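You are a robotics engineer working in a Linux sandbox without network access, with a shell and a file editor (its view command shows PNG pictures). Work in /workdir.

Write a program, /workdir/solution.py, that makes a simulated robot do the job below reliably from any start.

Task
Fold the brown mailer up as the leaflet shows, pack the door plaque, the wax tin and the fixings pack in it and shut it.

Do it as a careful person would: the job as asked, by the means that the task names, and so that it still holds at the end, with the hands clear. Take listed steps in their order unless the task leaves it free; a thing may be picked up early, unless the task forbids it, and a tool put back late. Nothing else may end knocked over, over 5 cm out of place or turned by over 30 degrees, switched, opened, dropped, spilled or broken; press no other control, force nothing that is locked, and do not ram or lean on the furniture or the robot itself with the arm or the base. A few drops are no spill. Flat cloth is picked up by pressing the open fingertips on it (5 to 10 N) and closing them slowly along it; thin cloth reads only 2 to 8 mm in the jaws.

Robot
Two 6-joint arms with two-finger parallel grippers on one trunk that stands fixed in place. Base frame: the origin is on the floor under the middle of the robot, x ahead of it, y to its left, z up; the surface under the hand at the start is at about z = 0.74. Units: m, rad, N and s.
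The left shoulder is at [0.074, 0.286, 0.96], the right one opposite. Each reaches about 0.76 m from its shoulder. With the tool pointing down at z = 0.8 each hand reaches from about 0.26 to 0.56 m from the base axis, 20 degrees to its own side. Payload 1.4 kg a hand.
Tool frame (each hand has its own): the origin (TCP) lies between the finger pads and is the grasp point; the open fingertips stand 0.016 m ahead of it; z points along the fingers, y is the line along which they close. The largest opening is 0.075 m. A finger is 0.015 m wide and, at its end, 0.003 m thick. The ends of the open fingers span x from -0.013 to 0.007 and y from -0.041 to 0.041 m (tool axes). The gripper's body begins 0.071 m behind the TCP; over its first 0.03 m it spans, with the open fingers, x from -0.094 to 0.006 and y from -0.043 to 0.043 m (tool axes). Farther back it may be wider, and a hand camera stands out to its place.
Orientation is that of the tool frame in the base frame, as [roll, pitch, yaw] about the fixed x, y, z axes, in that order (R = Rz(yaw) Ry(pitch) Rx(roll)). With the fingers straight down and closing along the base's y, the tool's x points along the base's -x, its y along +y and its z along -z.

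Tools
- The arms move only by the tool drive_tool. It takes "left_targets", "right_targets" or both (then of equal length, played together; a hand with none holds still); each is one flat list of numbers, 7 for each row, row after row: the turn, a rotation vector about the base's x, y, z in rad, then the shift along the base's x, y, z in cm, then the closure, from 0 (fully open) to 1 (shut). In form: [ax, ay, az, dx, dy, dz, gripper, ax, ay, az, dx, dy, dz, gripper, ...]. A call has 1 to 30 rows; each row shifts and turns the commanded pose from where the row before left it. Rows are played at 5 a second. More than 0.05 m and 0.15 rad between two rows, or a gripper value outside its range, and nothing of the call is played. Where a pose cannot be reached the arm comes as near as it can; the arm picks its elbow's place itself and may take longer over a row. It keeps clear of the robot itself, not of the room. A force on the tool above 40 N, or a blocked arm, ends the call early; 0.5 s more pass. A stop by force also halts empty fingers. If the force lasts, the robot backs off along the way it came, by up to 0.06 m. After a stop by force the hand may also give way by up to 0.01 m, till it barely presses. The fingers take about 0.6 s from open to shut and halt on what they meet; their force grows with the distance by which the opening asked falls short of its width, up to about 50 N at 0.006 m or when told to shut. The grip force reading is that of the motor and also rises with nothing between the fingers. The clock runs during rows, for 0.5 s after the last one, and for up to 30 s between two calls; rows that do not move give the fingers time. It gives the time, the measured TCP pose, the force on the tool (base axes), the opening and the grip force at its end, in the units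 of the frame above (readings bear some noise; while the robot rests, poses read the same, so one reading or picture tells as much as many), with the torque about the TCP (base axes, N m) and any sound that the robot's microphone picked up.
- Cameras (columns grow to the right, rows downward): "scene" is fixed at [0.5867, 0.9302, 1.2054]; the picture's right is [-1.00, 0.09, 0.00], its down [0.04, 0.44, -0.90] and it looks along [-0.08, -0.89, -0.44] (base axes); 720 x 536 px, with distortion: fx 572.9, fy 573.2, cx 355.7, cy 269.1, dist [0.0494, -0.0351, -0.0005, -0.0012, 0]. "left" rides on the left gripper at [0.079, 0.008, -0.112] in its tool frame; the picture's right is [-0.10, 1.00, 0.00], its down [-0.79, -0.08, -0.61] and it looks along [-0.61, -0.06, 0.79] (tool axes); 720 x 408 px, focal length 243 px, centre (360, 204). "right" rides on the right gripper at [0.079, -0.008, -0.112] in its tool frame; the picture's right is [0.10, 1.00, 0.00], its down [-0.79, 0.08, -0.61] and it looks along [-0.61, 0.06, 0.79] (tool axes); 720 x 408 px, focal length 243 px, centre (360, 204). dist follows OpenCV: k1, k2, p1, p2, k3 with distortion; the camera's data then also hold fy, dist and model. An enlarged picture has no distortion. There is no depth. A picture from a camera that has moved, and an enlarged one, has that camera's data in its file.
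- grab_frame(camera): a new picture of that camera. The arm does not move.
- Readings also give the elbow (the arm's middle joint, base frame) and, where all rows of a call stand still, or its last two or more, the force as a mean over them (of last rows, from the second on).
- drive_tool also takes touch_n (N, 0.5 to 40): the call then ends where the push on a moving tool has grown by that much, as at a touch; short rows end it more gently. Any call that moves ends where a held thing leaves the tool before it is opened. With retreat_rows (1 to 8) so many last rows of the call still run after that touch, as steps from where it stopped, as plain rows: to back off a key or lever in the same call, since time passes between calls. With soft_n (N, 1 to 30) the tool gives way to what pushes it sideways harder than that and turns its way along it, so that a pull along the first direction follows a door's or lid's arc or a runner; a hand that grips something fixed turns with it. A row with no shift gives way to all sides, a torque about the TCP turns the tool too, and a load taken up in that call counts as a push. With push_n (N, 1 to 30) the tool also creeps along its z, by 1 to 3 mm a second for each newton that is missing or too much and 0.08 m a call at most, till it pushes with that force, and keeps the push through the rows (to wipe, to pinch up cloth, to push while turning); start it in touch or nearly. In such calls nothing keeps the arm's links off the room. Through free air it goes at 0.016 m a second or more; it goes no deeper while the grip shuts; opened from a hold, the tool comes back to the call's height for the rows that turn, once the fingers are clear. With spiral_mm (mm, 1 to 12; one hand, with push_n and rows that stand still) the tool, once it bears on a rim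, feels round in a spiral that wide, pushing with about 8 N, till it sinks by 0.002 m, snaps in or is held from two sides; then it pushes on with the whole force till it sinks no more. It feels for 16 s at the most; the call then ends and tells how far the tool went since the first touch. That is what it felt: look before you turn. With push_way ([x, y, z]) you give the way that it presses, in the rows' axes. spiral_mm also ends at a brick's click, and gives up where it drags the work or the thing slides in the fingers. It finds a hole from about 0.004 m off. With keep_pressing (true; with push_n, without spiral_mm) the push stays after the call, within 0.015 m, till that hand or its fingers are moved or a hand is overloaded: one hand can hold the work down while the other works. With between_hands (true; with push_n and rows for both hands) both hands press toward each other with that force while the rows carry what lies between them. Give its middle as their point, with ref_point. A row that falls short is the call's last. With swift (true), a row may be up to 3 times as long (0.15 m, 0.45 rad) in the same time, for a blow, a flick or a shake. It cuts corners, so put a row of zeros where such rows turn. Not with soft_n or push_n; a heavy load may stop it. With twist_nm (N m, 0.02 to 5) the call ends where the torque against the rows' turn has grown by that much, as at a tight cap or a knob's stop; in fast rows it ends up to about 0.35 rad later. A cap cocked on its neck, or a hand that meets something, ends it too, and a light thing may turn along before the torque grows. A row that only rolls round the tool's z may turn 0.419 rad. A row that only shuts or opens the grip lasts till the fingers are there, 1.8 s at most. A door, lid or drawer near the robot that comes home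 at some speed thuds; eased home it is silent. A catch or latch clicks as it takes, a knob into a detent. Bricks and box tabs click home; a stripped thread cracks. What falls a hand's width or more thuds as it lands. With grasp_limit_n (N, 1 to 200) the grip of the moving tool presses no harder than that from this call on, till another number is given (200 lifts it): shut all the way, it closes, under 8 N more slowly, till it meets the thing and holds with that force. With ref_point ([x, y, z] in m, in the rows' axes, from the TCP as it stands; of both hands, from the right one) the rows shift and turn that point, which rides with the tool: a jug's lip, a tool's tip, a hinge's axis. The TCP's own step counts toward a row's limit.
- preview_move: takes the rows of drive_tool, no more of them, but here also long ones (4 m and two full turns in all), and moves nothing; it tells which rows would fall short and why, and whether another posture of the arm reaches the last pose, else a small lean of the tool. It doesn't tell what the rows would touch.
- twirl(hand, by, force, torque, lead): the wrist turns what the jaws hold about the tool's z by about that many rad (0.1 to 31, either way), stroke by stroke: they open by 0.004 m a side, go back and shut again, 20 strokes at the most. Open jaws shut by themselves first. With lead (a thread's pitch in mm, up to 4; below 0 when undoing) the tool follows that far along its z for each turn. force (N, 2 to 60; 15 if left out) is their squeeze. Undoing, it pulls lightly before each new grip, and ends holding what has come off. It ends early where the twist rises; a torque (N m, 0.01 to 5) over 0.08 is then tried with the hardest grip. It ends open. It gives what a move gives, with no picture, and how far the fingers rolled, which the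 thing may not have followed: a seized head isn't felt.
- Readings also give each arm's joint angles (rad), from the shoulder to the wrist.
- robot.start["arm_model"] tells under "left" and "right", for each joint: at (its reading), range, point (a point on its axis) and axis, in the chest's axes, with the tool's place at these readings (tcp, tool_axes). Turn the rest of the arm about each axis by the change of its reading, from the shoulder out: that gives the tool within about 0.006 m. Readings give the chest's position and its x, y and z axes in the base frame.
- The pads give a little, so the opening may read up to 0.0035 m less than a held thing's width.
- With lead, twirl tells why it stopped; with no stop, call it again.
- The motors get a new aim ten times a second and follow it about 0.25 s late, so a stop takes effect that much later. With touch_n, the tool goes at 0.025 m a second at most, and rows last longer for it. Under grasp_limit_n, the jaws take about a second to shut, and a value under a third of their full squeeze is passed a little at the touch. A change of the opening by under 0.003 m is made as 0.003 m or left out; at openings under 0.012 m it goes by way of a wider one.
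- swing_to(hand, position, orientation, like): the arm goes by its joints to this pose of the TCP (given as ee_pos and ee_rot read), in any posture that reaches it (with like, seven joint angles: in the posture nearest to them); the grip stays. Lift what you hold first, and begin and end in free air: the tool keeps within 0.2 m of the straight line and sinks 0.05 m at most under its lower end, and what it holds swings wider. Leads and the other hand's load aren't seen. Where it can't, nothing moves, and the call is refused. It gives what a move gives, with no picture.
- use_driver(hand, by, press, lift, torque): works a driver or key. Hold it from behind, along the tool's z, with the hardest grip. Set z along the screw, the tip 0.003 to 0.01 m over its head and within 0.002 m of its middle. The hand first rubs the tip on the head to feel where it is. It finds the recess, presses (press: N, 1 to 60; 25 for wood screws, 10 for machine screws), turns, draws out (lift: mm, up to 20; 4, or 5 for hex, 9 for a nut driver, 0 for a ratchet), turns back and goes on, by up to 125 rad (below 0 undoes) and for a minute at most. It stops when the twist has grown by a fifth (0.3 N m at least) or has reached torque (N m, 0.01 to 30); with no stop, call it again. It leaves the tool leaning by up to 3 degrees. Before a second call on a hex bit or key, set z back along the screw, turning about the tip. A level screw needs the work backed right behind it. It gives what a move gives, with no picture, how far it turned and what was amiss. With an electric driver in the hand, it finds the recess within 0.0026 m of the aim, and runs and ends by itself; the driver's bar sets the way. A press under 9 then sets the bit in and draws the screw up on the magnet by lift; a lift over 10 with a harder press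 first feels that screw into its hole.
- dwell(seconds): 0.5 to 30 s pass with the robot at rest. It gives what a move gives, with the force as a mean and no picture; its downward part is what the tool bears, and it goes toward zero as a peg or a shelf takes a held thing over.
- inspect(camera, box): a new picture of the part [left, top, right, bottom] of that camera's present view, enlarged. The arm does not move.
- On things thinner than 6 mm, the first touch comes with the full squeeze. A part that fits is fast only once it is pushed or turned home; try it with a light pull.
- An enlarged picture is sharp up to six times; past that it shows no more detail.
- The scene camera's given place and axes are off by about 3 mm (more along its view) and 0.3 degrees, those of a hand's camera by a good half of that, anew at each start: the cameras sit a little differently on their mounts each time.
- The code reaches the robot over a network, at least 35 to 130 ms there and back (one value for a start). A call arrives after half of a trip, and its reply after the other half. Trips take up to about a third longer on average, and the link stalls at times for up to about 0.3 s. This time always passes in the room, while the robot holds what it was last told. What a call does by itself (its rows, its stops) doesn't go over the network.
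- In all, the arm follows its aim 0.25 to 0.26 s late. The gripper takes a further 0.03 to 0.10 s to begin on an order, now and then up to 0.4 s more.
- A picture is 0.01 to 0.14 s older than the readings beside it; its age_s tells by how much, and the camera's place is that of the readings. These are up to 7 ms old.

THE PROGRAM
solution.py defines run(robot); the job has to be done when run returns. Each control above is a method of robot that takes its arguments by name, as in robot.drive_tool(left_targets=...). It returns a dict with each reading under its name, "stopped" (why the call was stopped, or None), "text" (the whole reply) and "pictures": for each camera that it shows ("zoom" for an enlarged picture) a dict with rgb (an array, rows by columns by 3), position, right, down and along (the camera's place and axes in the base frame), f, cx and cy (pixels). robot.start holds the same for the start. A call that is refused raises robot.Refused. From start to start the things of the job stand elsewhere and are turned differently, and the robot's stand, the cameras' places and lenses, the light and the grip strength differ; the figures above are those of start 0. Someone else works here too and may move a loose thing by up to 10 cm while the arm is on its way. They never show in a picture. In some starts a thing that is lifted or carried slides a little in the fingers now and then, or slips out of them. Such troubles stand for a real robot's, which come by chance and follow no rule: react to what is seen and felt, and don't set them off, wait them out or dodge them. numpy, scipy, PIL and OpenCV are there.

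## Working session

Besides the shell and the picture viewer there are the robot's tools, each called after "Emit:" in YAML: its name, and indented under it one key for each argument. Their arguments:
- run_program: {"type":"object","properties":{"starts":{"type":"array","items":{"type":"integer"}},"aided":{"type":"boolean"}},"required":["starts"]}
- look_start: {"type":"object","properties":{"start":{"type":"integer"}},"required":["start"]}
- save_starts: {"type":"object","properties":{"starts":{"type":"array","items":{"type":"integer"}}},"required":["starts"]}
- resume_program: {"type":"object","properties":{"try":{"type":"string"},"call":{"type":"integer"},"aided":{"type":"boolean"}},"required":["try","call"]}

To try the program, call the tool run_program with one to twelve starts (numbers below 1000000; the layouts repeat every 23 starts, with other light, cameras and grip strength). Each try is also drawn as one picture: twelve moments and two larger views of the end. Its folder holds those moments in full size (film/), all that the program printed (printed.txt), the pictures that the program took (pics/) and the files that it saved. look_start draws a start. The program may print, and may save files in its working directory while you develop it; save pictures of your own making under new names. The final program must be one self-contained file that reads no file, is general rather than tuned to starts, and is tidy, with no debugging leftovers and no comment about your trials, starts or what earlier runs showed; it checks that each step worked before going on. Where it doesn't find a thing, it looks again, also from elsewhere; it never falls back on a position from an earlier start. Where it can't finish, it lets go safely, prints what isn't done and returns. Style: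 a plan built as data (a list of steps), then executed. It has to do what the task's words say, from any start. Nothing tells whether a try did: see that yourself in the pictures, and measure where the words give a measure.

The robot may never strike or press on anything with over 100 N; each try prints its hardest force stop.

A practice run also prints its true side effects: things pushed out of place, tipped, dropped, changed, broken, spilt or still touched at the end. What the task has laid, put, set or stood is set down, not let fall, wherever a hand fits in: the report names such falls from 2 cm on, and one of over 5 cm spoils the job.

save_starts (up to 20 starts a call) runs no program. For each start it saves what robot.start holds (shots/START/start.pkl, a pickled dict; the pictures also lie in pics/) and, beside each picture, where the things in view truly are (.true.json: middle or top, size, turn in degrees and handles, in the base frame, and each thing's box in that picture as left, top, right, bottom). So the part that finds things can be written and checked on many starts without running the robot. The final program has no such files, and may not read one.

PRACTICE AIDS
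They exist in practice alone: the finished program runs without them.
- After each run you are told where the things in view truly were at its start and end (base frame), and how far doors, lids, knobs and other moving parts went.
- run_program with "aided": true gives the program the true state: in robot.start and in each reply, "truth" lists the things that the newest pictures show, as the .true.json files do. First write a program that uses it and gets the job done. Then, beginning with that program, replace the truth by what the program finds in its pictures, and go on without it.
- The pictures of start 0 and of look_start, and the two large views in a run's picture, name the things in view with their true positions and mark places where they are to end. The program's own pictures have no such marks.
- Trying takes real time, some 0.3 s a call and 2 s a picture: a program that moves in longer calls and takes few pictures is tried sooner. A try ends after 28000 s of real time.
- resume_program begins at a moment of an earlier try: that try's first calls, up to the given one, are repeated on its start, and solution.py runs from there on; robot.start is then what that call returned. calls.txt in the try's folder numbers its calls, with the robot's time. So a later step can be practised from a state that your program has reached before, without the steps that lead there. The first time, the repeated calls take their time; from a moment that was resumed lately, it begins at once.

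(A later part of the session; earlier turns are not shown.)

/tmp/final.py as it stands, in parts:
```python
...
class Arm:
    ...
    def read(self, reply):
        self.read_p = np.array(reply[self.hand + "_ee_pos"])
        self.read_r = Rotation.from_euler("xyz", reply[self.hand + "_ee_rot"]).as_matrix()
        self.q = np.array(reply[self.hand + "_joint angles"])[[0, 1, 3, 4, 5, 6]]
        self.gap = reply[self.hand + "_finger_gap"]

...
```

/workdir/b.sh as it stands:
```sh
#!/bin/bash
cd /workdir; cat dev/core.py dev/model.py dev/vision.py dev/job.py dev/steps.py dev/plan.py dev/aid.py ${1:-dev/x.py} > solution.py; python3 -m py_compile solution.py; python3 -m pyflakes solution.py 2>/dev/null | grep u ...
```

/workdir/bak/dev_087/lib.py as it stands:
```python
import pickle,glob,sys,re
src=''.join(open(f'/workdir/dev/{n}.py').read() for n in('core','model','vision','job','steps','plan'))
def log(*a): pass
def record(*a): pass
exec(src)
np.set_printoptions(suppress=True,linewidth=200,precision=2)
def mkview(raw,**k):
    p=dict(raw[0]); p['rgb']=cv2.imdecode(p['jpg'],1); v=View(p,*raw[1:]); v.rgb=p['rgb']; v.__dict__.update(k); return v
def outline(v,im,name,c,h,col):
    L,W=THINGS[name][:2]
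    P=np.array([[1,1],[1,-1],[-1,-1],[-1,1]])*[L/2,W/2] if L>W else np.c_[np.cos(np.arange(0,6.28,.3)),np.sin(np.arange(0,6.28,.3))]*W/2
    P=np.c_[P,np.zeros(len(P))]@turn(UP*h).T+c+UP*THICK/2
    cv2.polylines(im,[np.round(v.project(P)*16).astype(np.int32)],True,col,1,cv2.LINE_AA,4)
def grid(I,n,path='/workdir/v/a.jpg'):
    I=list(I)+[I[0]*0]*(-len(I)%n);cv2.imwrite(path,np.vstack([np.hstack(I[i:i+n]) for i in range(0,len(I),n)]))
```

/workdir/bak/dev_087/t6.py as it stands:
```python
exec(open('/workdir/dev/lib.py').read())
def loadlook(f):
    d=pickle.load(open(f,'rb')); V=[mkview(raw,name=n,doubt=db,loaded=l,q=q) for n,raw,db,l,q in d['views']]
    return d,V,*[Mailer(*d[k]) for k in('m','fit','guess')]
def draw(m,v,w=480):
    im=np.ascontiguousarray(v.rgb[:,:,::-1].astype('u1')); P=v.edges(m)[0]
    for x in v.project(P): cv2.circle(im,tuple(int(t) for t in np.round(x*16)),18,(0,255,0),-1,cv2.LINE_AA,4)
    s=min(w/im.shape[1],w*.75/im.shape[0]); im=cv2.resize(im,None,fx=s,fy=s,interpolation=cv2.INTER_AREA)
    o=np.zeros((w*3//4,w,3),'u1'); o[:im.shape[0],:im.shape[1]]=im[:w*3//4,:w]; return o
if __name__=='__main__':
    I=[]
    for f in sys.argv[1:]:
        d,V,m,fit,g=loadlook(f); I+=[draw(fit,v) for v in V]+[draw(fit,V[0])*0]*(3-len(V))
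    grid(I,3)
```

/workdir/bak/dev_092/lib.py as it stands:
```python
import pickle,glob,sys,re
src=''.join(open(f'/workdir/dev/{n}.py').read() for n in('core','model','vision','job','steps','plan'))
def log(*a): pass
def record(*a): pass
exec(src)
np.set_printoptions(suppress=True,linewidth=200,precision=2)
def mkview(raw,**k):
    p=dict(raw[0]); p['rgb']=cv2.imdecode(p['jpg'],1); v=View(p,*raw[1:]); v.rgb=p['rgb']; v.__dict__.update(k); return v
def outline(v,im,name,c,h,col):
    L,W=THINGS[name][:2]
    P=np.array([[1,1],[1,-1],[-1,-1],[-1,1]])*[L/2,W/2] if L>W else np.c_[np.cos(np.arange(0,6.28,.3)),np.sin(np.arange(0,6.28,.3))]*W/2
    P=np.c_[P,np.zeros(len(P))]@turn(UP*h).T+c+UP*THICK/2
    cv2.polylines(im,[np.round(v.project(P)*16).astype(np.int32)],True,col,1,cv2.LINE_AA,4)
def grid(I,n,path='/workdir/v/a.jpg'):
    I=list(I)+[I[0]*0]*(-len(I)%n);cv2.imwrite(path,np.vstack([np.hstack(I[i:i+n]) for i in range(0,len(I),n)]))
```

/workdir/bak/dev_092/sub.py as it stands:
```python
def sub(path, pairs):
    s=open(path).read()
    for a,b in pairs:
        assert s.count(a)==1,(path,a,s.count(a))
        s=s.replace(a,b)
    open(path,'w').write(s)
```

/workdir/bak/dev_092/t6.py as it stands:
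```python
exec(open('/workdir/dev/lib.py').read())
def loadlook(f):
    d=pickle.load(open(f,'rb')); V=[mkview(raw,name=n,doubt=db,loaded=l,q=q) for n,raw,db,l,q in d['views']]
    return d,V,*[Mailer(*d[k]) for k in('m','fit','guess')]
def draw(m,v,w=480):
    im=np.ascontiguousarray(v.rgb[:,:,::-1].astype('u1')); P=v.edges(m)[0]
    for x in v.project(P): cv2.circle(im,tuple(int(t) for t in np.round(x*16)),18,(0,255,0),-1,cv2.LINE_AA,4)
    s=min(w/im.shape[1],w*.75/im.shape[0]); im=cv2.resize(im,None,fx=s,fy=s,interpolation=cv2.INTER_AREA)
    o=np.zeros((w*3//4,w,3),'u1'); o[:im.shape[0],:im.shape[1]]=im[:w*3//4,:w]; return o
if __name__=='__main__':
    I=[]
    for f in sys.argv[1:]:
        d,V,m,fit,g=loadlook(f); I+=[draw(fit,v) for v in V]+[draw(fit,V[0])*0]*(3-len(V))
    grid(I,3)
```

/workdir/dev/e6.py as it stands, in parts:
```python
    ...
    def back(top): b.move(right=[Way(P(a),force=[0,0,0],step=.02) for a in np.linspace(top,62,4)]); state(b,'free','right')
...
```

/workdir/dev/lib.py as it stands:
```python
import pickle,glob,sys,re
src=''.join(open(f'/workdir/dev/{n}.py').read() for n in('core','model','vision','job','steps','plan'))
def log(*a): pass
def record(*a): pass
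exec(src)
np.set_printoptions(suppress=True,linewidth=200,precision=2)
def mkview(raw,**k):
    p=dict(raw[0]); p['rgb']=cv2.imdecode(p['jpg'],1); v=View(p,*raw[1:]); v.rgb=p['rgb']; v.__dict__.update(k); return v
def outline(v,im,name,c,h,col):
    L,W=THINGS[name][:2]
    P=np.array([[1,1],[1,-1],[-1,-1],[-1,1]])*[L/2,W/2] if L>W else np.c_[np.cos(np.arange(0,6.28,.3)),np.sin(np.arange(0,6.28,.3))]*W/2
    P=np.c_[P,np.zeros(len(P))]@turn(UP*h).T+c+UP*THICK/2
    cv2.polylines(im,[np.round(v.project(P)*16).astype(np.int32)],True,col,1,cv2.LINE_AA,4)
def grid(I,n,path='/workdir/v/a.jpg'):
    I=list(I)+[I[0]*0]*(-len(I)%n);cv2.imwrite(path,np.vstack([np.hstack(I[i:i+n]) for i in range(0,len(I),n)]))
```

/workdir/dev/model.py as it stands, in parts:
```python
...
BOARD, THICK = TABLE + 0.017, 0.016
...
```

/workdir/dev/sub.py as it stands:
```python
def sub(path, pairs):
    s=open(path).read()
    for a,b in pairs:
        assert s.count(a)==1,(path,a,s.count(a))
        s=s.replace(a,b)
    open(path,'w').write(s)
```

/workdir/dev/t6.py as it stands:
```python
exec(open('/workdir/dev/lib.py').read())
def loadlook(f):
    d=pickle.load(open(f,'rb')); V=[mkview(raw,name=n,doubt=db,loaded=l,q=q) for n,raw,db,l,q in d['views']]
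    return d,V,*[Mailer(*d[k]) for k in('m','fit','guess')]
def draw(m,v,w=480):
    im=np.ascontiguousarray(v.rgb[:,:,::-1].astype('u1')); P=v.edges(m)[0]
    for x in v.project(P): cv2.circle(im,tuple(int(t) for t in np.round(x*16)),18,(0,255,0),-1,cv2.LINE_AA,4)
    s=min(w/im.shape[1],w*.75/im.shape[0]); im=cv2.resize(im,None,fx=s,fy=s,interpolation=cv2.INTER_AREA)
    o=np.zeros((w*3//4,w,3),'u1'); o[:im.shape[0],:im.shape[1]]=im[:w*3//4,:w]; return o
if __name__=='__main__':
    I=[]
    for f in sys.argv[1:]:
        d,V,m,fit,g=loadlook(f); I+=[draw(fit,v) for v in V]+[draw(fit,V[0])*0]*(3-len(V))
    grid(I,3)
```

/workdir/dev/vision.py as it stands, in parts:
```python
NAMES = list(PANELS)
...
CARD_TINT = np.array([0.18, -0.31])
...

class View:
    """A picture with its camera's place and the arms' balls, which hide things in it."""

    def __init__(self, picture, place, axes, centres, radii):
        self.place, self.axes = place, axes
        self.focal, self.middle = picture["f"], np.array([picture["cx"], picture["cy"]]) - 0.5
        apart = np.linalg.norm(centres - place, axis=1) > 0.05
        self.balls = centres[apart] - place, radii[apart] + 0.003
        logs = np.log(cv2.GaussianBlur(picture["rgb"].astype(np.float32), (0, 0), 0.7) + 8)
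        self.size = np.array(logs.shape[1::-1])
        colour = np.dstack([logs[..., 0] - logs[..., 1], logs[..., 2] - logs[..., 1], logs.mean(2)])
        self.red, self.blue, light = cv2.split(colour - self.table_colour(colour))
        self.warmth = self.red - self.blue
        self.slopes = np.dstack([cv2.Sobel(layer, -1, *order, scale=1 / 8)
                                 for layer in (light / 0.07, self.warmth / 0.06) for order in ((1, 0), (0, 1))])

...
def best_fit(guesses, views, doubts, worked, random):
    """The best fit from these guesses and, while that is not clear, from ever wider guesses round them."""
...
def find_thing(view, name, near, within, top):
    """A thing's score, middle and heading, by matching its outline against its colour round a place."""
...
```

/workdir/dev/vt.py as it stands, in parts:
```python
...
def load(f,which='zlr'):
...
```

Emit:
run_program:
  starts: [116,209,214]
  aided: true

```text
start 116: the program ran to its end; ended at 1080 s after 597 calls; force stops 0; side effects: none; picture: runs/096_start116/film.png
truly, at the start (base frame, m): brown mailer middle [0.398, 0.271, 0.741], turned -88.0 degrees; door plaque middle [0.287, -0.136, 0.765], turned -76.0 degrees; brown mailer inside top [0.402, 0.272, 0.743], turned -88.0 degrees; wax tin middle [0.366, -0.12, 0.765], turned -79.0 degrees; fixings pack middle [0.444, -0.105, 0.765], turned -84.0 degrees; brown mailer right front ear middle [0.301, 0.132, 0.741], turned to -0.0 degrees (shut 90.0, open 0.0); brown mailer front wall middle [0.295, 0.267, 0.741], turned to 0.0 degrees (shut 90.0, open 0.0); brown mailer right outer wall middle [0.403, 0.126, 0.741], turned to 0.0 degrees (shut 90.0, open 0.0); brown mailer right wall top middle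 [0.405, 0.087, 0.741], turned to 0.0 degrees (shut 90.0, open 0.0); brown mailer right inner wall middle [0.407, 0.047, 0.741], turned to 0.0 degrees (shut 90.0, open 0.0); brown mailer right back ear middle [0.505, 0.14, 0.741], turned to 0.0 degrees (shut 90.0, open 0.0); brown mailer left front ear middle [0.291, 0.402, 0.741], turned to -0.0 degrees (shut 90.0, open 0.0); brown mailer back wall middle [0.501, 0.275, 0.741], turned to -0.0 degrees (shut 90.0, open 0.0); brown mailer left outer wall middle [0.392, 0.416, 0.741], turned to 0.0 degrees (shut 90.0, open 0.0); order board middle [0.366, -0.12, 0.748], turned -79.0 degrees; blue t-shirt middle [0.61, -0.407, 0.751], its own corners (two of the hem, then the upper outer ends) [[0.564, -0.25, 0.749], [0.656, -0.25, 0.75], [0.71, -0.352, 0.75], [0.509, -0.352, 0.75]], the middle of its top edge [0.61, -0.224, 0.742], 29% lying open
truly, at the end (base frame, m): brown mailer middle [0.382, 0.142, 0.741], turned -95.0 degrees; order board middle [0.366, -0.12, 0.748], turned -79.0 degrees; brown mailer left wall top middle [0.392, 0.247, 0.815], turned to 82.1 degrees (shut 90.0, open 0.0); brown mailer left front ear middle [0.355, 0.25, 0.777], turned to 89.6 degrees (shut 90.0, open 0.0); brown mailer right wall top middle [0.372, 0.037, 0.815], turned to 81.9 degrees (shut 90.0, open 0.0); brown mailer left outer wall middle [0.392, 0.25, 0.778], turned to 89.7 degrees (shut 90.0, open 0.0); brown mailer left inner wall middle [0.391, 0.243, 0.779], turned to 97.3 degrees (shut 90.0, open 0.0); brown mailer left lid wing middle [0.391, 0.238, 0.785], turned to 91.9 degrees (shut 90.0, open 0.0); brown mailer right outer wall middle [0.372, 0.034, 0.778], turned to 89.7 degrees (shut 90.0, open 0.0); brown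 mailer right inner wall middle [0.373, 0.041, 0.779], turned to 97.5 degrees (shut 90.0, open 0.0); brown mailer lid middle [0.382, 0.142, 0.812], turned to 91.0 degrees (shut 90.0, open 0.0); brown mailer front wall middle [0.315, 0.148, 0.778], turned to 89.3 degrees (shut 90.0, open 0.0); brown mailer tuck flap middle [0.318, 0.148, 0.777], turned to 88.7 degrees (shut 90.0, open 0.0); blue t-shirt middle [0.61, -0.407, 0.751], its own corners (two of the hem, then the upper outer ends) [[0.564, -0.25, 0.749], [0.656, -0.25, 0.75], [0.71, -0.352, 0.75], [0.509, -0.352, 0.75]], the middle of its top edge [0.61, -0.224, 0.742], 29% lying open; brown mailer back wall middle [0.448, 0.136, 0.778], turned to 91.0 degrees (shut 90.0, open 0.0)
truly, parts that move: brown mailer right front ear turns from 90 (shut) to 0 (open) degrees: -0 at the start, -0 to 144.3 on the way, 89.6 at the end; brown mailer front wall turns from 90 (shut) to 0 (open) degrees: 0 at the start, 0 to 130 on the way, 89.3 at the end; brown mailer right outer wall turns from 90 (shut) to 0 (open) degrees: 0 at the start, 0 to 90 on the way, 89.7 at the end; brown mailer right wall top turns from 90 (shut) to 0 (open) degrees: 0 at the start, 0 to 98.2 on the way, 81.9 at the end; brown mailer right inner wall turns from 90 (shut) to 0 (open) degrees: 0 at the start, 0 to 110.1 on the way, 97.5 at the end; brown mailer right back ear turns from 90 (shut) to 0 (open) degrees: 0 at the start, -30.5 to 148 on the way, 89.6 at the end; brown mailer left front ear turns from 90 (shut) to 0 (open) degrees: -0 at the start, -0 to 139.9 on the way, 89.6 at the end; brown mailer back wall turns from 90 (shut) to 0 (open) degrees: -0 at the start, -0 to 147.8 on the way, 91 at the end
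The mailer is folded, packed and shut.

start 209: the program ran to its end; ended at 323 s after 214 calls; force stops 0; side effects: none; picture: runs/096_start209/film.png
truly, at the start (base frame, m): brown mailer middle [0.346, 0.243, 0.741], turned -84.0 degrees; door plaque middle [0.288, -0.084, 0.765], turned -102.0 degrees; brown mailer inside top [0.35, 0.243, 0.743], turned -84.0 degrees; wax tin middle [0.365, -0.105, 0.765], turned -105.0 degrees; fixings pack middle [0.442, -0.126, 0.765], turned -110.0 degrees; brown mailer front wall middle [0.244, 0.232, 0.741], turned to 0.0 degrees (shut 90.0, open 0.0); brown mailer right outer wall middle [0.361, 0.099, 0.741], turned to 0.0 degrees (shut 90.0, open 0.0); brown mailer back wall middle [0.448, 0.254, 0.741], turned to -0.0 degrees (shut 90.0, open 0.0); brown mailer right front ear middle [0.259, 0.098, 0.741], turned to -0.0 degrees (shut 90.0, open 0.0); brown mailer right wall top middle [0.366, 0.059, 0.741], turned to 0.0 degrees (shut 90.0, open 0.0); brown mailer right back ear middle [0.461, 0.12, 0.741], turned to 0.0 degrees (shut 90.0, open 0.0); brown mailer left outer wall middle [0.33, 0.387, 0.741], turned to 0.0 degrees (shut 90.0, open 0.0); brown mailer right inner wall middle [0.37, 0.02, 0.741], turned to 0.0 degrees (shut 90.0, open 0.0); brown mailer left front ear middle [0.23, 0.366, 0.741], turned to -0.0 degrees (shut 90.0, open 0.0); brown mailer left back ear middle [0.432, 0.388, 0.741], turned to 0.0 degrees (shut 90.0, open 0.0); brown mailer left wall top middle [0.326, 0.427, 0.741], turned to 0.0 degrees (shut 90.0, open 0.0)
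truly, at the end (base frame, m): brown mailer middle [0.411, 0.191, 0.741], turned -24.0 degrees; door plaque middle [0.288, -0.084, 0.765], turned -102.0 degrees; brown mailer inside top [0.412, 0.195, 0.743], turned -24.0 degrees; wax tin middle [0.365, -0.105, 0.765], turned -105.0 degrees; fixings pack middle [0.442, -0.126, 0.765], turned -110.0 degrees; brown mailer left lid wing middle [0.379, 0.429, 0.742], turned to 0.0 degrees (shut 90.0, open 0.0); order board middle [0.365, -0.105, 0.748], turned -105.0 degrees; brown mailer left back ear middle [0.328, 0.339, 0.742], turned to 0.0 degrees (shut 90.0, open 0.0); brown mailer left inner wall middle [0.206, 0.281, 0.742], turned to 0.0 degrees (shut 90.0, open 0.0); brown mailer left wall top middle [0.242, 0.266, 0.742], turned to -0.0 degrees (shut 90.0, open 0.0); brown mailer lid middle [0.493, 0.378, 0.742], turned to -0.0 degrees (shut 90.0, open 0.0); brown mailer left outer wall middle [0.278, 0.25, 0.742], turned to 0.0 degrees (shut 90.0, open 0.0); brown mailer tuck flap middle [0.532, 0.468, 0.742], turned to 0.0 degrees (shut 90.0, open 0.0); brown mailer back wall middle [0.452, 0.286, 0.742], turned to 0.0 degrees (shut 90.0, open 0.0); blue t-shirt middle [0.61, -0.407, 0.751], its own corners (two of the hem, then the upper outer ends) [[0.565, -0.249, 0.749], [0.657, -0.249, 0.75], [0.71, -0.352, 0.75], [0.509, -0.352, 0.75]], the middle of its top edge [0.61, -0.224, 0.742], 29% lying open; brown mailer right front ear middle [0.494, 0.044, 0.742], turned to 0.0 degrees (shut 90.0, open 0.0)
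truly, parts that move: brown mailer front wall turns from 90 (shut) to 0 (open) degrees: 0 at the start, 0 to 0 on the way, 0 at the end; brown mailer right outer wall turns from 90 (shut) to 0 (open) degrees: 0 at the start, 0 to 0 on the way, 0 at the end; brown mailer back wall turns from 90 (shut) to 0 (open) degrees: -0 at the start, -0 to -0 on the way, 0 at the end; brown mailer right front ear turns from 90 (shut) to 0 (open) degrees: -0 at the start, -0 to -0 on the way, 0 at the end; brown mailer right wall top turns from 90 (shut) to 0 (open) degrees: 0 at the start, 0 to 0 on the way, 0 at the end; brown mailer right back ear turns from 90 (shut) to 0 (open) degrees: 0 at the start, 0 to 0 on the way, 0 at the end; brown mailer left outer wall turns from 90 (shut) to 0 (open) degrees: 0 at the start, 0 to 0 on the way, 0 at the end; brown mailer right inner wall turns from 90 (shut) to 0 (open) degrees: 0 at the start, 0 to 0 on the way, -0 at the end
Trouble while trying to measure the right arm: the right camera does not see the blank well
Trouble while trying to measure the right arm: the right camera does not see the blank well
Trouble while trying to measure the right arm: the right camera does not see the blank well
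Not done: measure the right arm; bend the lid off the table; raise the back wall; fold the back wall up; crease the front wall; fold the front wall up; turn the mailer; fold the left back ear in; fold the left front ear in; fold the right back ear in; fold the right front ear in; make room on the right; raise the right side wall; bring the mailer to the middle; raise the left side wall; draw the back wall upright; roll the left inner wall down; roll the right inner wall down; pack the door plaque; pack the wax tin; pack the fixings pack; set the box straight; fold the left wing; fold the right wing; fold the tuck; turn the box; shut the lid; take the hands clear

start 214: the program ran to its end; ended at 1148 s after 629 calls; force stops 0; side effects: none; picture: runs/096_start214/film.png
truly, at the start (base frame, m): brown mailer middle [0.293, 0.131, 0.741], turned -103.0 degrees; door plaque middle [0.227, -0.204, 0.765], turned -93.0 degrees; brown mailer inside top [0.297, 0.131, 0.743], turned -103.0 degrees; wax tin middle [0.306, -0.212, 0.765], turned -96.0 degrees; fixings pack middle [0.386, -0.22, 0.765], turned -101.0 degrees; brown mailer right outer wall middle [0.26, -0.01, 0.741], turned to 0.0 degrees (shut 90.0, open 0.0); brown mailer right wall top middle [0.251, -0.049, 0.741], turned to 0.0 degrees (shut 90.0, open 0.0); brown mailer right front ear middle [0.163, 0.023, 0.741], turned to -0.0 degrees (shut 90.0, open 0.0); brown mailer front wall middle [0.193, 0.155, 0.741], turned to 0.0 degrees (shut 90.0, open 0.0); brown mailer right back ear middle [0.362, -0.023, 0.741], turned to 0.0 degrees (shut 90.0, open 0.0); brown mailer back wall middle [0.394, 0.108, 0.741], turned to -0.0 degrees (shut 90.0, open 0.0); brown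 mailer right inner wall middle [0.242, -0.087, 0.741], turned to 0.0 degrees (shut 90.0, open 0.0); order board middle [0.306, -0.212, 0.748], turned -96.0 degrees; brown mailer right lid wing middle [0.465, -0.037, 0.741], turned to 0.0 degrees (shut 90.0, open 0.0); brown mailer left outer wall middle [0.326, 0.273, 0.741], turned to 0.0 degrees (shut 90.0, open 0.0); brown mailer lid middle [0.492, 0.085, 0.741], turned to 0.0 degrees (shut 90.0, open 0.0)
truly, at the end (base frame, m): brown mailer middle [0.38, 0.139, 0.741], turned -96.0 degrees; order board middle [0.306, -0.212, 0.748], turned -96.0 degrees; brown mailer left wall top middle [0.392, 0.243, 0.815], turned to 81.0 degrees (shut 90.0, open 0.0); brown mailer left front ear middle [0.355, 0.247, 0.777], turned to 89.6 degrees (shut 90.0, open 0.0); brown mailer right wall top middle [0.369, 0.034, 0.815], turned to 82.7 degrees (shut 90.0, open 0.0); brown mailer left outer wall middle [0.392, 0.247, 0.778], turned to 89.7 degrees (shut 90.0, open 0.0); brown mailer left inner wall middle [0.391, 0.24, 0.78], turned to 98.4 degrees (shut 90.0, open 0.0); brown mailer left lid wing middle [0.392, 0.235, 0.785], turned to 91.0 degrees (shut 90.0, open 0.0); brown mailer right outer wall middle [0.368, 0.031, 0.778], turned to 89.7 degrees (shut 90.0, open 0.0); brown mailer right front ear middle [0.332, 0.039, 0.777], turned to 89.6 degrees (shut 90.0, open 0.0); brown mailer right inner wall middle [0.369, 0.038, 0.779], turned to 96.6 degrees (shut 90.0, open 0.0); brown mailer right lid wing middle [0.37, 0.042, 0.785], turned to 89.2 degrees (shut 90.0, open 0.0); brown mailer lid middle [0.38, 0.139, 0.812], turned to 91.0 degrees (shut 90.0, open 0.0); brown mailer front wall middle [0.314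, 0.146, 0.778], turned to 89.3 degrees (shut 90.0, open 0.0); brown mailer tuck flap middle [0.317, 0.146, 0.777], turned to 88.7 degrees (shut 90.0, open 0.0); brown mailer back wall middle [0.446, 0.132, 0.778], turned to 91.0 degrees (shut 90.0, open 0.0)
truly, parts that move: brown mailer right outer wall turns from 90 (shut) to 0 (open) degrees: 0 at the start, 0 to 90 on the way, 89.7 at the end; brown mailer right wall top turns from 90 (shut) to 0 (open) degrees: 0 at the start, 0 to 98.2 on the way, 82.7 at the end; brown mailer right front ear turns from 90 (shut) to 0 (open) degrees: -0 at the start, -0 to 146 on the way, 89.6 at the end; brown mailer front wall turns from 90 (shut) to 0 (open) degrees: 0 at the start, 0 to 125.4 on the way, 89.3 at the end; brown mailer right back ear turns from 90 (shut) to 0 (open) degrees: 0 at the start, -28.8 to 143.8 on the way, 89.6 at the end; brown mailer back wall turns from 90 (shut) to 0 (open) degrees: -0 at the start, -0 to 147.4 on the way, 91 at the end; brown mailer right inner wall turns from 90 (shut) to 0 (open) degrees: 0 at the start, 0 to 110.3 on the way, 96.6 at the end; brown mailer right lid wing turns from 90 (shut) to 0 (open) degrees: 0 at the start, 0 to 151.9 on the way, 89.2 at the end
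The mailer is folded, packed and shut.
```

```bash
cd /workdir && grep -A12 "== measure the right arm $" runs/096_start209/log.txt | cut -c1-150; F=$(python3 - <<'E'
import re
L=open('/workdir/runs/096_start209/log.txt').read().split('== measure the right arm')[1]
print(' '.join('runs/096_start209/look%04d.pkl'%int(n) for n in re.findall(r'see#(\d+)',L)))
E
); echo $F; cat > /tmp/m.py <<E
exec(open('/workdir/dev/t6.py').read().split("if __name__")[0])
I=[]
for f in "$F".split():
    d,V,m,fit,g=loadlook(f)
    for v in V:
        if v.name=='right': I.append(np.ascontiguousarray(v.rgb[:,:,::-1]))
grid(I[:6],2)
E
python3 /tmp/m.py
```

```text
== measure the right arm 
   see#111 0.58 s235/284 l39/56 r16/149  err [1,1] 0.3 
   see#116 0.66 s232/284 l39/56 r20/91  err [1,1] 0.3 
   see#121 0.67 s234/284 l38/56 r60/146  err [1,1] 0.3 
   see#126 0.75 s233/284 l38/55 r46/72  err [1,1] 0.3 
   see#131 0.68 s234/284 l38/55 r37/104  err [1,1] 0.0 
   see#136 0.67 s233/285 l38/55 r48/123  err [1,1] -0.1 
#138 t217 free R[92,-434,230] e[0,-3,2] F[-1,-1,-1] |  | 411,191,-24.0  
TROUBLE the right camera does not see the blank well
== measure the right arm 1
   see#142 0.78 s233/285 l39/55  err [1,0] 0.2 
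   see#147 0.64 s234/285 l39/55 r19/102  err [1,0] 0.2 
   see#152 0.65 s234/285 l39/55 r16/92  err [1,0] 0.2 
runs/096_start209/look0111.pkl runs/096_start209/look0116.pkl runs/096_start209/look0121.pkl runs/096_start209/look0126.pkl runs/096_start209/look0131.pkl runs/096_start209/look0136.pkl
```

View /workdir/v/a.jpg

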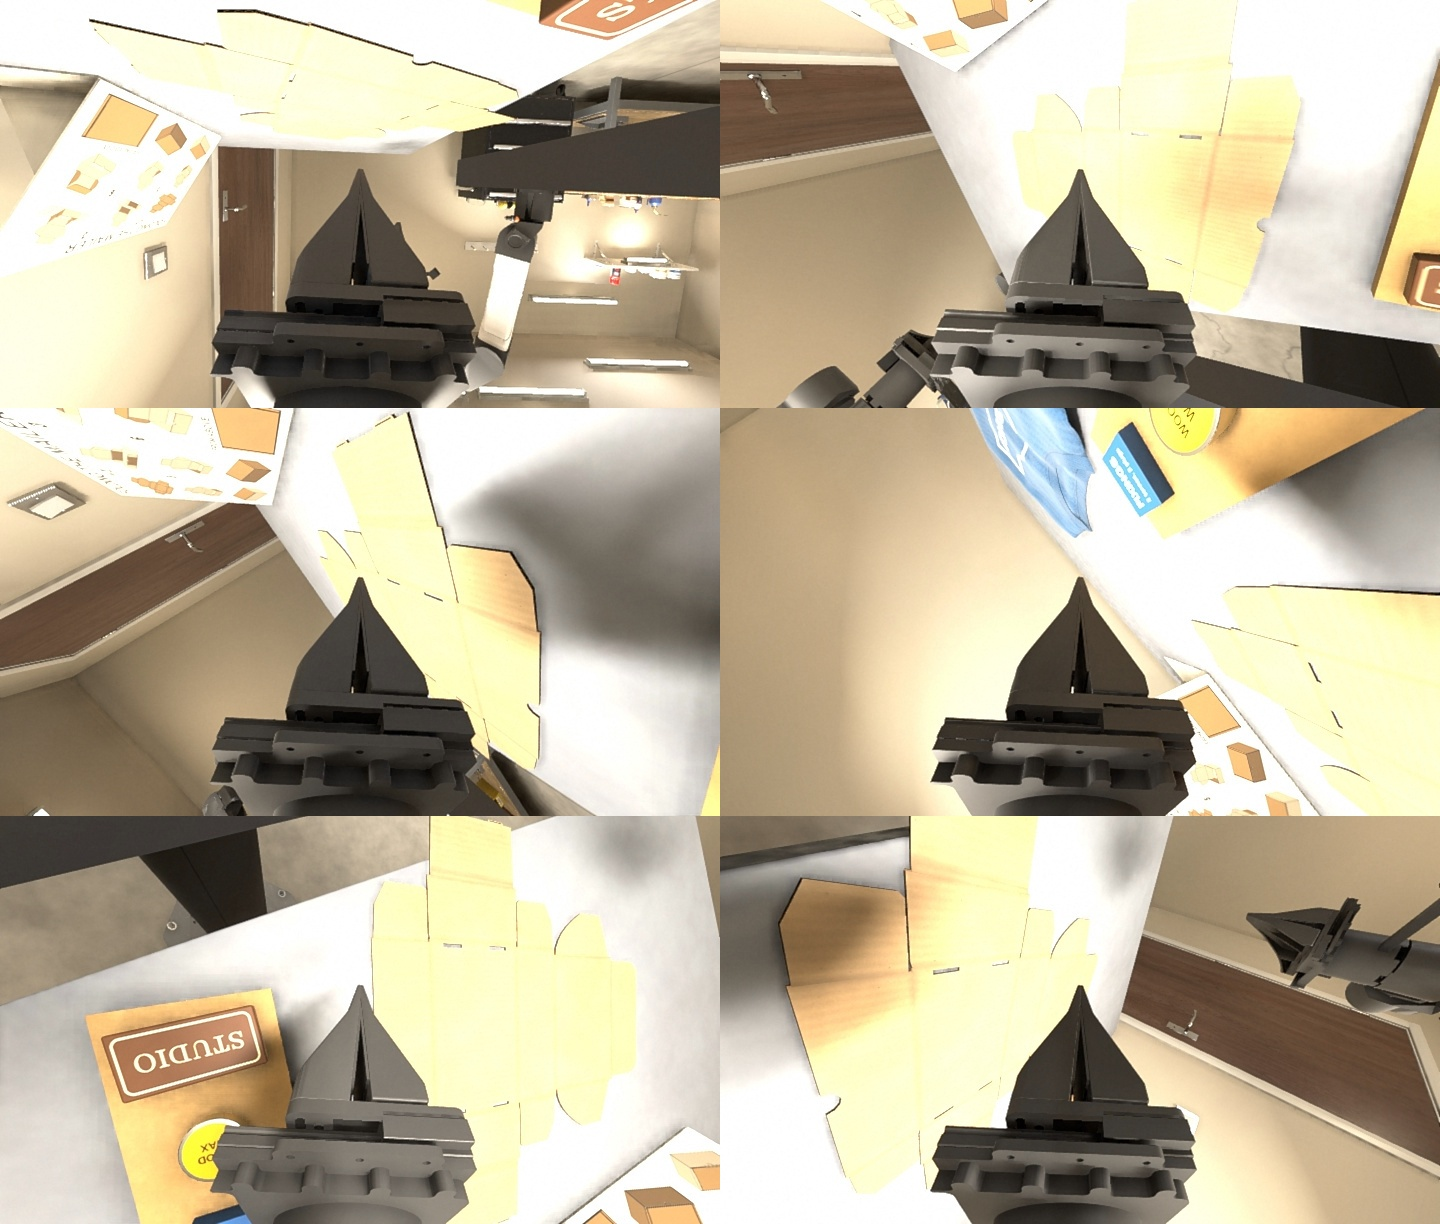

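```bash
cd /workdir && cat > dev/t9.py <<'E'
exec(open('/workdir/dev/t6.py').read().split("if __name__")[0])
def refit(f):
    d,V,m,fit,g=loadlook(f); ch=d['worked']
    doubts={n:0.7 if n in d['known'] else 8 if n in ch else 2.5 if n in('lid','tuck') else 5 for n in NAMES}; doubts.update(place=.008,yaw=2.5)
    F=best_fit([g],V,doubts,ch,np.random.default_rng(0))
    return f"{f[-12:-4]} {F.overall:.2f} "+' '.join(f'{v.name[0]}{a:.0f}/{t:.0f}' for v,(a,t) in zip(V,F.sight))+f" err {np.round((F.m.centre-m.centre)[:2]*1000)} {F.m.yaw-m.yaw:.1f}"
if __name__=='__main__':
    for f in sys.argv[1:]: print(refit(f))
E
L="runs/096_start209/look0111.pkl runs/096_start209/look0116.pkl runs/096_start209/look0121.pkl runs/096_start209/look0126.pkl runs/096_start209/look0131.pkl runs/096_start209/look0136.pkl"
python3 dev/t9.py $L
python3 - <<'E'
exec(open('dev/sub.py').read())
sub('dev/vision.py',[('''        logs = np.log(cv2.GaussianBlur(picture["rgb"].astype(np.float32), (0, 0), 0.7) + 8)
        self.size = np.array(logs.shape[1::-1])
        colour = np.dstack([logs[..., 0] - logs[..., 1], logs[..., 2] - logs[..., 1], logs.mean(2)])
''','''        self.size, colour = np.array(picture["rgb"].shape[1::-1]), colours(picture["rgb"])
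'''),('''class View:
''','''def colours(rgb):
    """Red and blue over green, and lightness, as logarithms. Where glare has bleached a warm colour, the card's tint is given back."""
    rgb = cv2.GaussianBlur(rgb.astype(np.float32), (0, 0), 0.7)
    logs, bleached = np.log(rgb + 8), np.clip((rgb - 240) / 12, 0, 1)
    red, blue = logs[..., 0] - logs[..., 1], logs[..., 2] - logs[..., 1]
    blue += bleached[..., 1] * np.minimum(np.maximum(3 * blue, CARD_TINT[1]) - blue, 0)
    red += bleached[..., 0] * np.maximum(np.minimum(blue / CARD_TINT[1], 1) * CARD_TINT[0] - red, 0)
    return np.dstack([red, blue, logs.mean(2)])


class View:
''')])
E
echo; python3 dev/t9.py $L
```

```text
look0111 0.58 s232/284 l38/56 r18/148 err [1. 1.] 0.3
look0116 0.65 s230/284 l38/56 r19/91 err [1. 1.] 0.4
look0121 0.66 s232/284 l38/56 r58/146 err [1. 1.] 0.3
look0126 0.75 s233/284 l38/55 r45/72 err [1. 1.] 0.3
look0131 0.67 s232/284 l38/55 r36/104 err [1. 1.] 0.0
look0136 0.67 s232/285 l38/55 r47/123 err [1. 1.] -0.1

look0111 0.74 s232/284 l39/56 r97/148 err [1. 1.] 0.3
look0116 0.73 s230/284 l38/56 r53/91 err [1. 1.] 0.3
look0121 0.73 s235/285 l38/56 r91/146 err [1. 1.] 0.3
look0126 0.76 s233/284 l38/55 r50/71 err [1. 1.] 0.3
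look0131 0.75 s231/284 l38/55 r73/104 err [1. 1.] 0.0
look0136 0.74 s233/285 l38/55 r79/123 err [1. 1.] -0.1
```

```bash
cd /workdir && cat > dev/t10.py <<'E'
exec(open('/workdir/dev/t6.py').read().split("if __name__")[0])
new=colours
def old(rgb):
    logs=np.log(cv2.GaussianBlur(rgb.astype(np.float32),(0,0),0.7)+8); return np.dstack([logs[...,0]-logs[...,1],logs[...,2]-logs[...,1],logs.mean(2)])
worst=[]
for f in sorted(sum([glob.glob(g) for g in sys.argv[1:]],[])):
    D=pickle.load(open(f,'rb')); n=D['name']; t=D['T'].get(n)
    if not t: continue
    o=[]
    for colours in (old,new):
        v=mkview(D['raw']); c=np.array(t['centre']); s,p,h=find_thing(v,n,c,0.11,c[2]+THICK/2); o.append((s,np.linalg.norm((p-c)[:2])*1000))
    sat=(v.rgb>245).any(2).mean()
    if abs(o[0][0]-o[1][0])>.03 or abs(o[0][1]-o[1][1])>1 or '209' in f: print(f[5:],n,np.round(o,2).tolist(),round(sat,2))
    worst.append(sat)
print(len(worst),np.round(np.sort(worst)[-5:],2))
E
time python3 dev/t10.py 'runs/092_*/find*.pkl' 'runs/096_*/find*.pkl' 'runs/086_*/find*.pkl'; ./b.sh
```

```text
175 [0.03 0.03 0.05 0.05 0.07]
real	0m40.407s
user	1m14.150s
sys	0m2.438s
```

Emit:
run_program:
  starts: [209]
  aided: true

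```text
start 209: the program ran to its end; ended at 1057 s after 579 calls; force stops 0; side effects: none; picture: runs/097_start209/film.png
truly, at the start (base frame, m): brown mailer middle [0.346, 0.243, 0.741], turned -84.0 degrees; door plaque middle [0.288, -0.084, 0.765], turned -102.0 degrees; brown mailer inside top [0.35, 0.243, 0.743], turned -84.0 degrees; wax tin middle [0.365, -0.105, 0.765], turned -105.0 degrees; fixings pack middle [0.442, -0.126, 0.765], turned -110.0 degrees; brown mailer front wall middle [0.244, 0.232, 0.741], turned to 0.0 degrees (shut 90.0, open 0.0); brown mailer right outer wall middle [0.361, 0.099, 0.741], turned to 0.0 degrees (shut 90.0, open 0.0); brown mailer back wall middle [0.448, 0.254, 0.741], turned to -0.0 degrees (shut 90.0, open 0.0); brown mailer right front ear middle [0.259, 0.098, 0.741], turned to -0.0 degrees (shut 90.0, open 0.0); brown mailer right wall top middle [0.366, 0.059, 0.741], turned to 0.0 degrees (shut 90.0, open 0.0); brown mailer right back ear middle [0.461, 0.12, 0.741], turned to 0.0 degrees (shut 90.0, open 0.0); brown mailer left outer wall middle [0.33, 0.387, 0.741], turned to 0.0 degrees (shut 90.0, open 0.0); brown mailer right inner wall middle [0.37, 0.02, 0.741], turned to 0.0 degrees (shut 90.0, open 0.0); brown mailer left front ear middle [0.23, 0.366, 0.741], turned to -0.0 degrees (shut 90.0, open 0.0); brown mailer left back ear middle [0.432, 0.388, 0.741], turned to 0.0 degrees (shut 90.0, open 0.0); brown mailer left wall top middle [0.326, 0.427, 0.741], turned to 0.0 degrees (shut 90.0, open 0.0)
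truly, at the end (base frame, m): brown mailer middle [0.403, 0.175, 0.741], turned -90.0 degrees; door plaque middle [0.406, 0.224, 0.751], turned -180.0 degrees; brown mailer inside top [0.407, 0.175, 0.743], turned -90.0 degrees; wax tin middle [0.365, -0.105, 0.765], turned -105.0 degrees; fixings pack middle [0.442, -0.126, 0.765], turned -110.0 degrees; order board middle [0.365, -0.105, 0.748], turned -105.0 degrees; brown mailer left lid wing middle [0.479, 0.3, 0.88], turned to -0.0 degrees (shut 90.0, open 0.0); brown mailer left wall top middle [0.404, 0.28, 0.815], turned to 80.4 degrees (shut 90.0, open 0.0); brown mailer left outer wall middle [0.404, 0.284, 0.778], turned to 89.7 degrees (shut 90.0, open 0.0); brown mailer left inner wall middle [0.404, 0.277, 0.78], turned to 98.9 degrees (shut 90.0, open 0.0); brown mailer left back ear middle [0.44, 0.28, 0.777], turned to 89.6 degrees (shut 90.0, open 0.0); brown mailer right lid wing middle [0.478, 0.05, 0.88], turned to 0.0 degrees (shut 90.0, open 0.0); brown mailer right wall top middle [0.403, 0.07, 0.815], turned to 83.6 degrees (shut 90.0, open 0.0); brown mailer tuck flap middle [0.49, 0.175, 0.976], turned to 1.0 degrees (shut 90.0, open 0.0); brown mailer right front ear middle [0.366, 0.07, 0.777], turned to 89.6 degrees (shut 90.0, open 0.0); brown mailer right outer wall middle [0.403, 0.067, 0.778], turned to 89.7 degrees (shut 90.0, open 0.0)
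truly, parts that move: brown mailer front wall turns from 90 (shut) to 0 (open) degrees: 0 at the start, 0 to 134.1 on the way, 89.2 at the end; brown mailer right outer wall turns from 90 (shut) to 0 (open) degrees: 0 at the start, 0 to 90.2 on the way, 89.7 at the end; brown mailer back wall turns from 90 (shut) to 0 (open) degrees: -0 at the start, -0 to 152 on the way, 89.2 at the end; brown mailer right front ear turns from 90 (shut) to 0 (open) degrees: -0 at the start, -0 to 146.8 on the way, 89.6 at the end; brown mailer right wall top turns from 90 (shut) to 0 (open) degrees: 0 at the start, 0 to 98.2 on the way, 83.6 at the end; brown mailer right back ear turns from 90 (shut) to 0 (open) degrees: 0 at the start, -47.5 to 148.2 on the way, 89.6 at the end; brown mailer left outer wall turns from 90 (shut) to 0 (open) degrees: 0 at the start, 0 to 90.3 on the way, 89.7 at the end; brown mailer right inner wall turns from 90 (shut) to 0 (open) degrees: 0 at the start, 0 to 106.2 on the way, 95.8 at the end
Trouble while trying to fold the left back ear in: the left hand finds no free way
Trouble while trying to pack the wax tin: the wax tin is not to be seen
Trouble while trying to pack the wax tin: the wax tin is not to be seen
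Trouble while trying to pack the wax tin: the wax tin is not to be seen
Trouble while trying to pack the wax tin: the wax tin is not to be seen
Trouble while trying to pack the wax tin: the wax tin is not to be seen
Not done: pack the wax tin; pack the fixings pack; set the box straight; fold the left wing; fold the right wing; fold the tuck; turn the box; shut the lid; take the hands clear
```

```bash
cd /workdir && grep -n "thing#\|TROUBLE\|==.*pack" runs/097_start209/log.txt | cut -c1-130 | head -50; grep -B12 -A8 "no free way" runs/097_start209/log.txt | cut -c1-200; cat > /tmp/m.py <<'E'
exec(open('/workdir/dev/t6.py').read().split("if __name__")[0])
I=[]
for f in sorted(glob.glob('runs/097_start209/find*.pkl')):
    D=pickle.load(open(f,'rb')); v=mkview(D['raw']); im=np.ascontiguousarray(v.rgb[:,:,::-1]); cv2.putText(im,f[-12:-4],(5,25),0,.8,(0,0,255),2); I.append(im)
print(len(I)); grid(I[:2]+I[3:7],2)
E
python3 /tmp/m.py; grep -n "THINGS" -A4 dev/model.py | head -20
```

```text
105:TROUBLE the left hand finds no free way
180:== pack the door plaque 
182:   thing#445 door plaque 0.59 [294,-85,765] err [6,-1,0] 1
183:   thing#445 wax tin 0.17 [569,-147,765] err [204,-42,0] -75
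184:   thing#445 fixings pack 0.59 [439,-129,765] err [-3,-3,0] 0
186:   thing#453 door plaque 0.73 [287,-80,765] err [-1,4,0] 0
194:   thing#468 door plaque 0.50 [410,224,751] err [4,0,0] 0
198:== pack the wax tin 
200:   thing#476 wax tin 0.17 [570,-149,765] err [205,-44,0] -75
201:   thing#479 wax tin 0.17 [372,-161,765] err [7,-56,0] -75
202:   thing#482 wax tin 0.19 [320,-10,765] err [-45,95,0] -75
203:   thing#485 wax tin 0.15 [383,31,765] err [18,136,0] -75
204:TROUBLE the wax tin is not to be seen
205:== pack the wax tin 1
208:   thing#498 wax tin 0.17 [373,-160,765] err [8,-55,0] -75
209:   thing#501 wax tin 0.18 [322,-6,765] err [-43,99,0] -75
210:   thing#504 wax tin 0.35 [369,-108,765] err [4,-3,0] -75
211:   thing#507 wax tin 0.17 [573,-151,765] err [208,-46,0] -75
212:TROUBLE the wax tin is not to be seen
213:== pack the wax tin 2
216:   thing#520 wax tin 0.19 [321,-12,765] err [-44,93,0] -75
217:   thing#523 wax tin 0.47 [365,-107,765] err [0,-2,0] -75
218:   thing#526 wax tin 0.17 [571,-152,765] err [206,-47,0] -75
219:   thing#529 wax tin 0.16 [371,-161,765] err [6,-56,0] -75
220:TROUBLE the wax tin is not to be seen
221:== pack the wax tin 3
224:   thing#542 wax tin 0.37 [367,-106,765] err [2,-1,0] -75
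225:   thing#545 wax tin 0.17 [572,-152,765] err [207,-47,0] -75
226:   thing#548 wax tin 0.17 [371,-161,765] err [6,-56,0] -75
227:   thing#551 wax tin 0.19 [322,-10,765] err [-43,95,0] -75
228:TROUBLE the wax tin is not to be seen
229:== pack the wax tin 4
232:   thing#564 wax tin 0.17 [570,-149,765] err [205,-44,0] -75
233:   thing#567 wax tin 0.17 [370,-162,765] err [5,-57,0] -75
234:   thing#570 wax tin 0.18 [321,-9,765] err [-44,96,0] -75
235:   thing#573 wax tin 0.33 [370,-107,765] err [5,-2,0] -75
236:TROUBLE the wax tin is not to be seen
   see#249 0.75 s205/252 l90/121 r53/81 front=80~0.69 err [1,0] -0.3 
#249 t438 free R[27,-137,79] e[-1,-2,-3] F[0,1,-1] | front=79 back=84 lid=-6 tuck=1 LBE=-24 | 419,212,-23.0  
SAVED 249
== turn the mailer 
   see#254 0.73 s204/252 l92/121 r56/97  err [0,0] -0.2 
#261 t453 grasp L[-72,-69,53] e[-2,3,-1] F[2,-1,0] gap2.7/37N | front=86 back=83 lid=-6 LBE=-24 | 420,216,-22.8  
#262 t458 there L[-70,-70,54] e[0,1,0] F[2,-1,1] gap2.7/33N | front=87 back=79 lid=-8 LBE=-24 | 392,315,-87.3  
   see#266 0.70 s195/255 l93/128 r62/103  err [1,0] 0.4 
#267 t464 free L[-72,-24,133] e[-2,0,0] F[1,-2,-1] gap37.7/0N | front=79 back=79 lid=-8 tuck=1 LBE=-24 | 392,315,-88.0  
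SAVED 267
== fold the left back ear in 
#271 t473 hold R[73,-13,-6] e[3,-9,-9] F[3,-2,18] | front=79 back=79 lid=-8 RBE=-24 | 392,315,-87.4  
TROUBLE the left hand finds no free way
== fold the left back ear in 1
   see#282 0.70 s201/266 l65/93 r63/104  err [1,0] 0.4 
#286 t519 hold R[72,-9,-6] e[2,-6,-9] F[1,0,18] | front=79 back=79 lid=-8 RBE=-24 | 391,314,-87.6  MISS 4
#295 t542 top L[-66,42,18] e[4,3,-1] F[-1,0,0] | front=79 back=79 RBE=-24 LBE=147 | 391,314,-87.6  MISS 4
   see#299 0.74 s119/154 l72/96 r59/79 LBE=85~0.67 err [2,2] 0.0 
#299 t545 free L[-142,22,46] e[1,0,-3] F[1,0,-1] | front=79 RBE=-24 LBE=86 | 391,314,-87.6  
SAVED 299
== fold the left front ear in 
23
35:THINGS = {"door plaque": Thing(0.100, 0.050, -57, 12, 0.42), "wax tin": Thing(0.050, 0.050, 4, 4, 0.5),
36-          "fixings pack": Thing(0.065, 0.042, 62, -8, 0.57)}
37-
38-
39-class Mailer:
```

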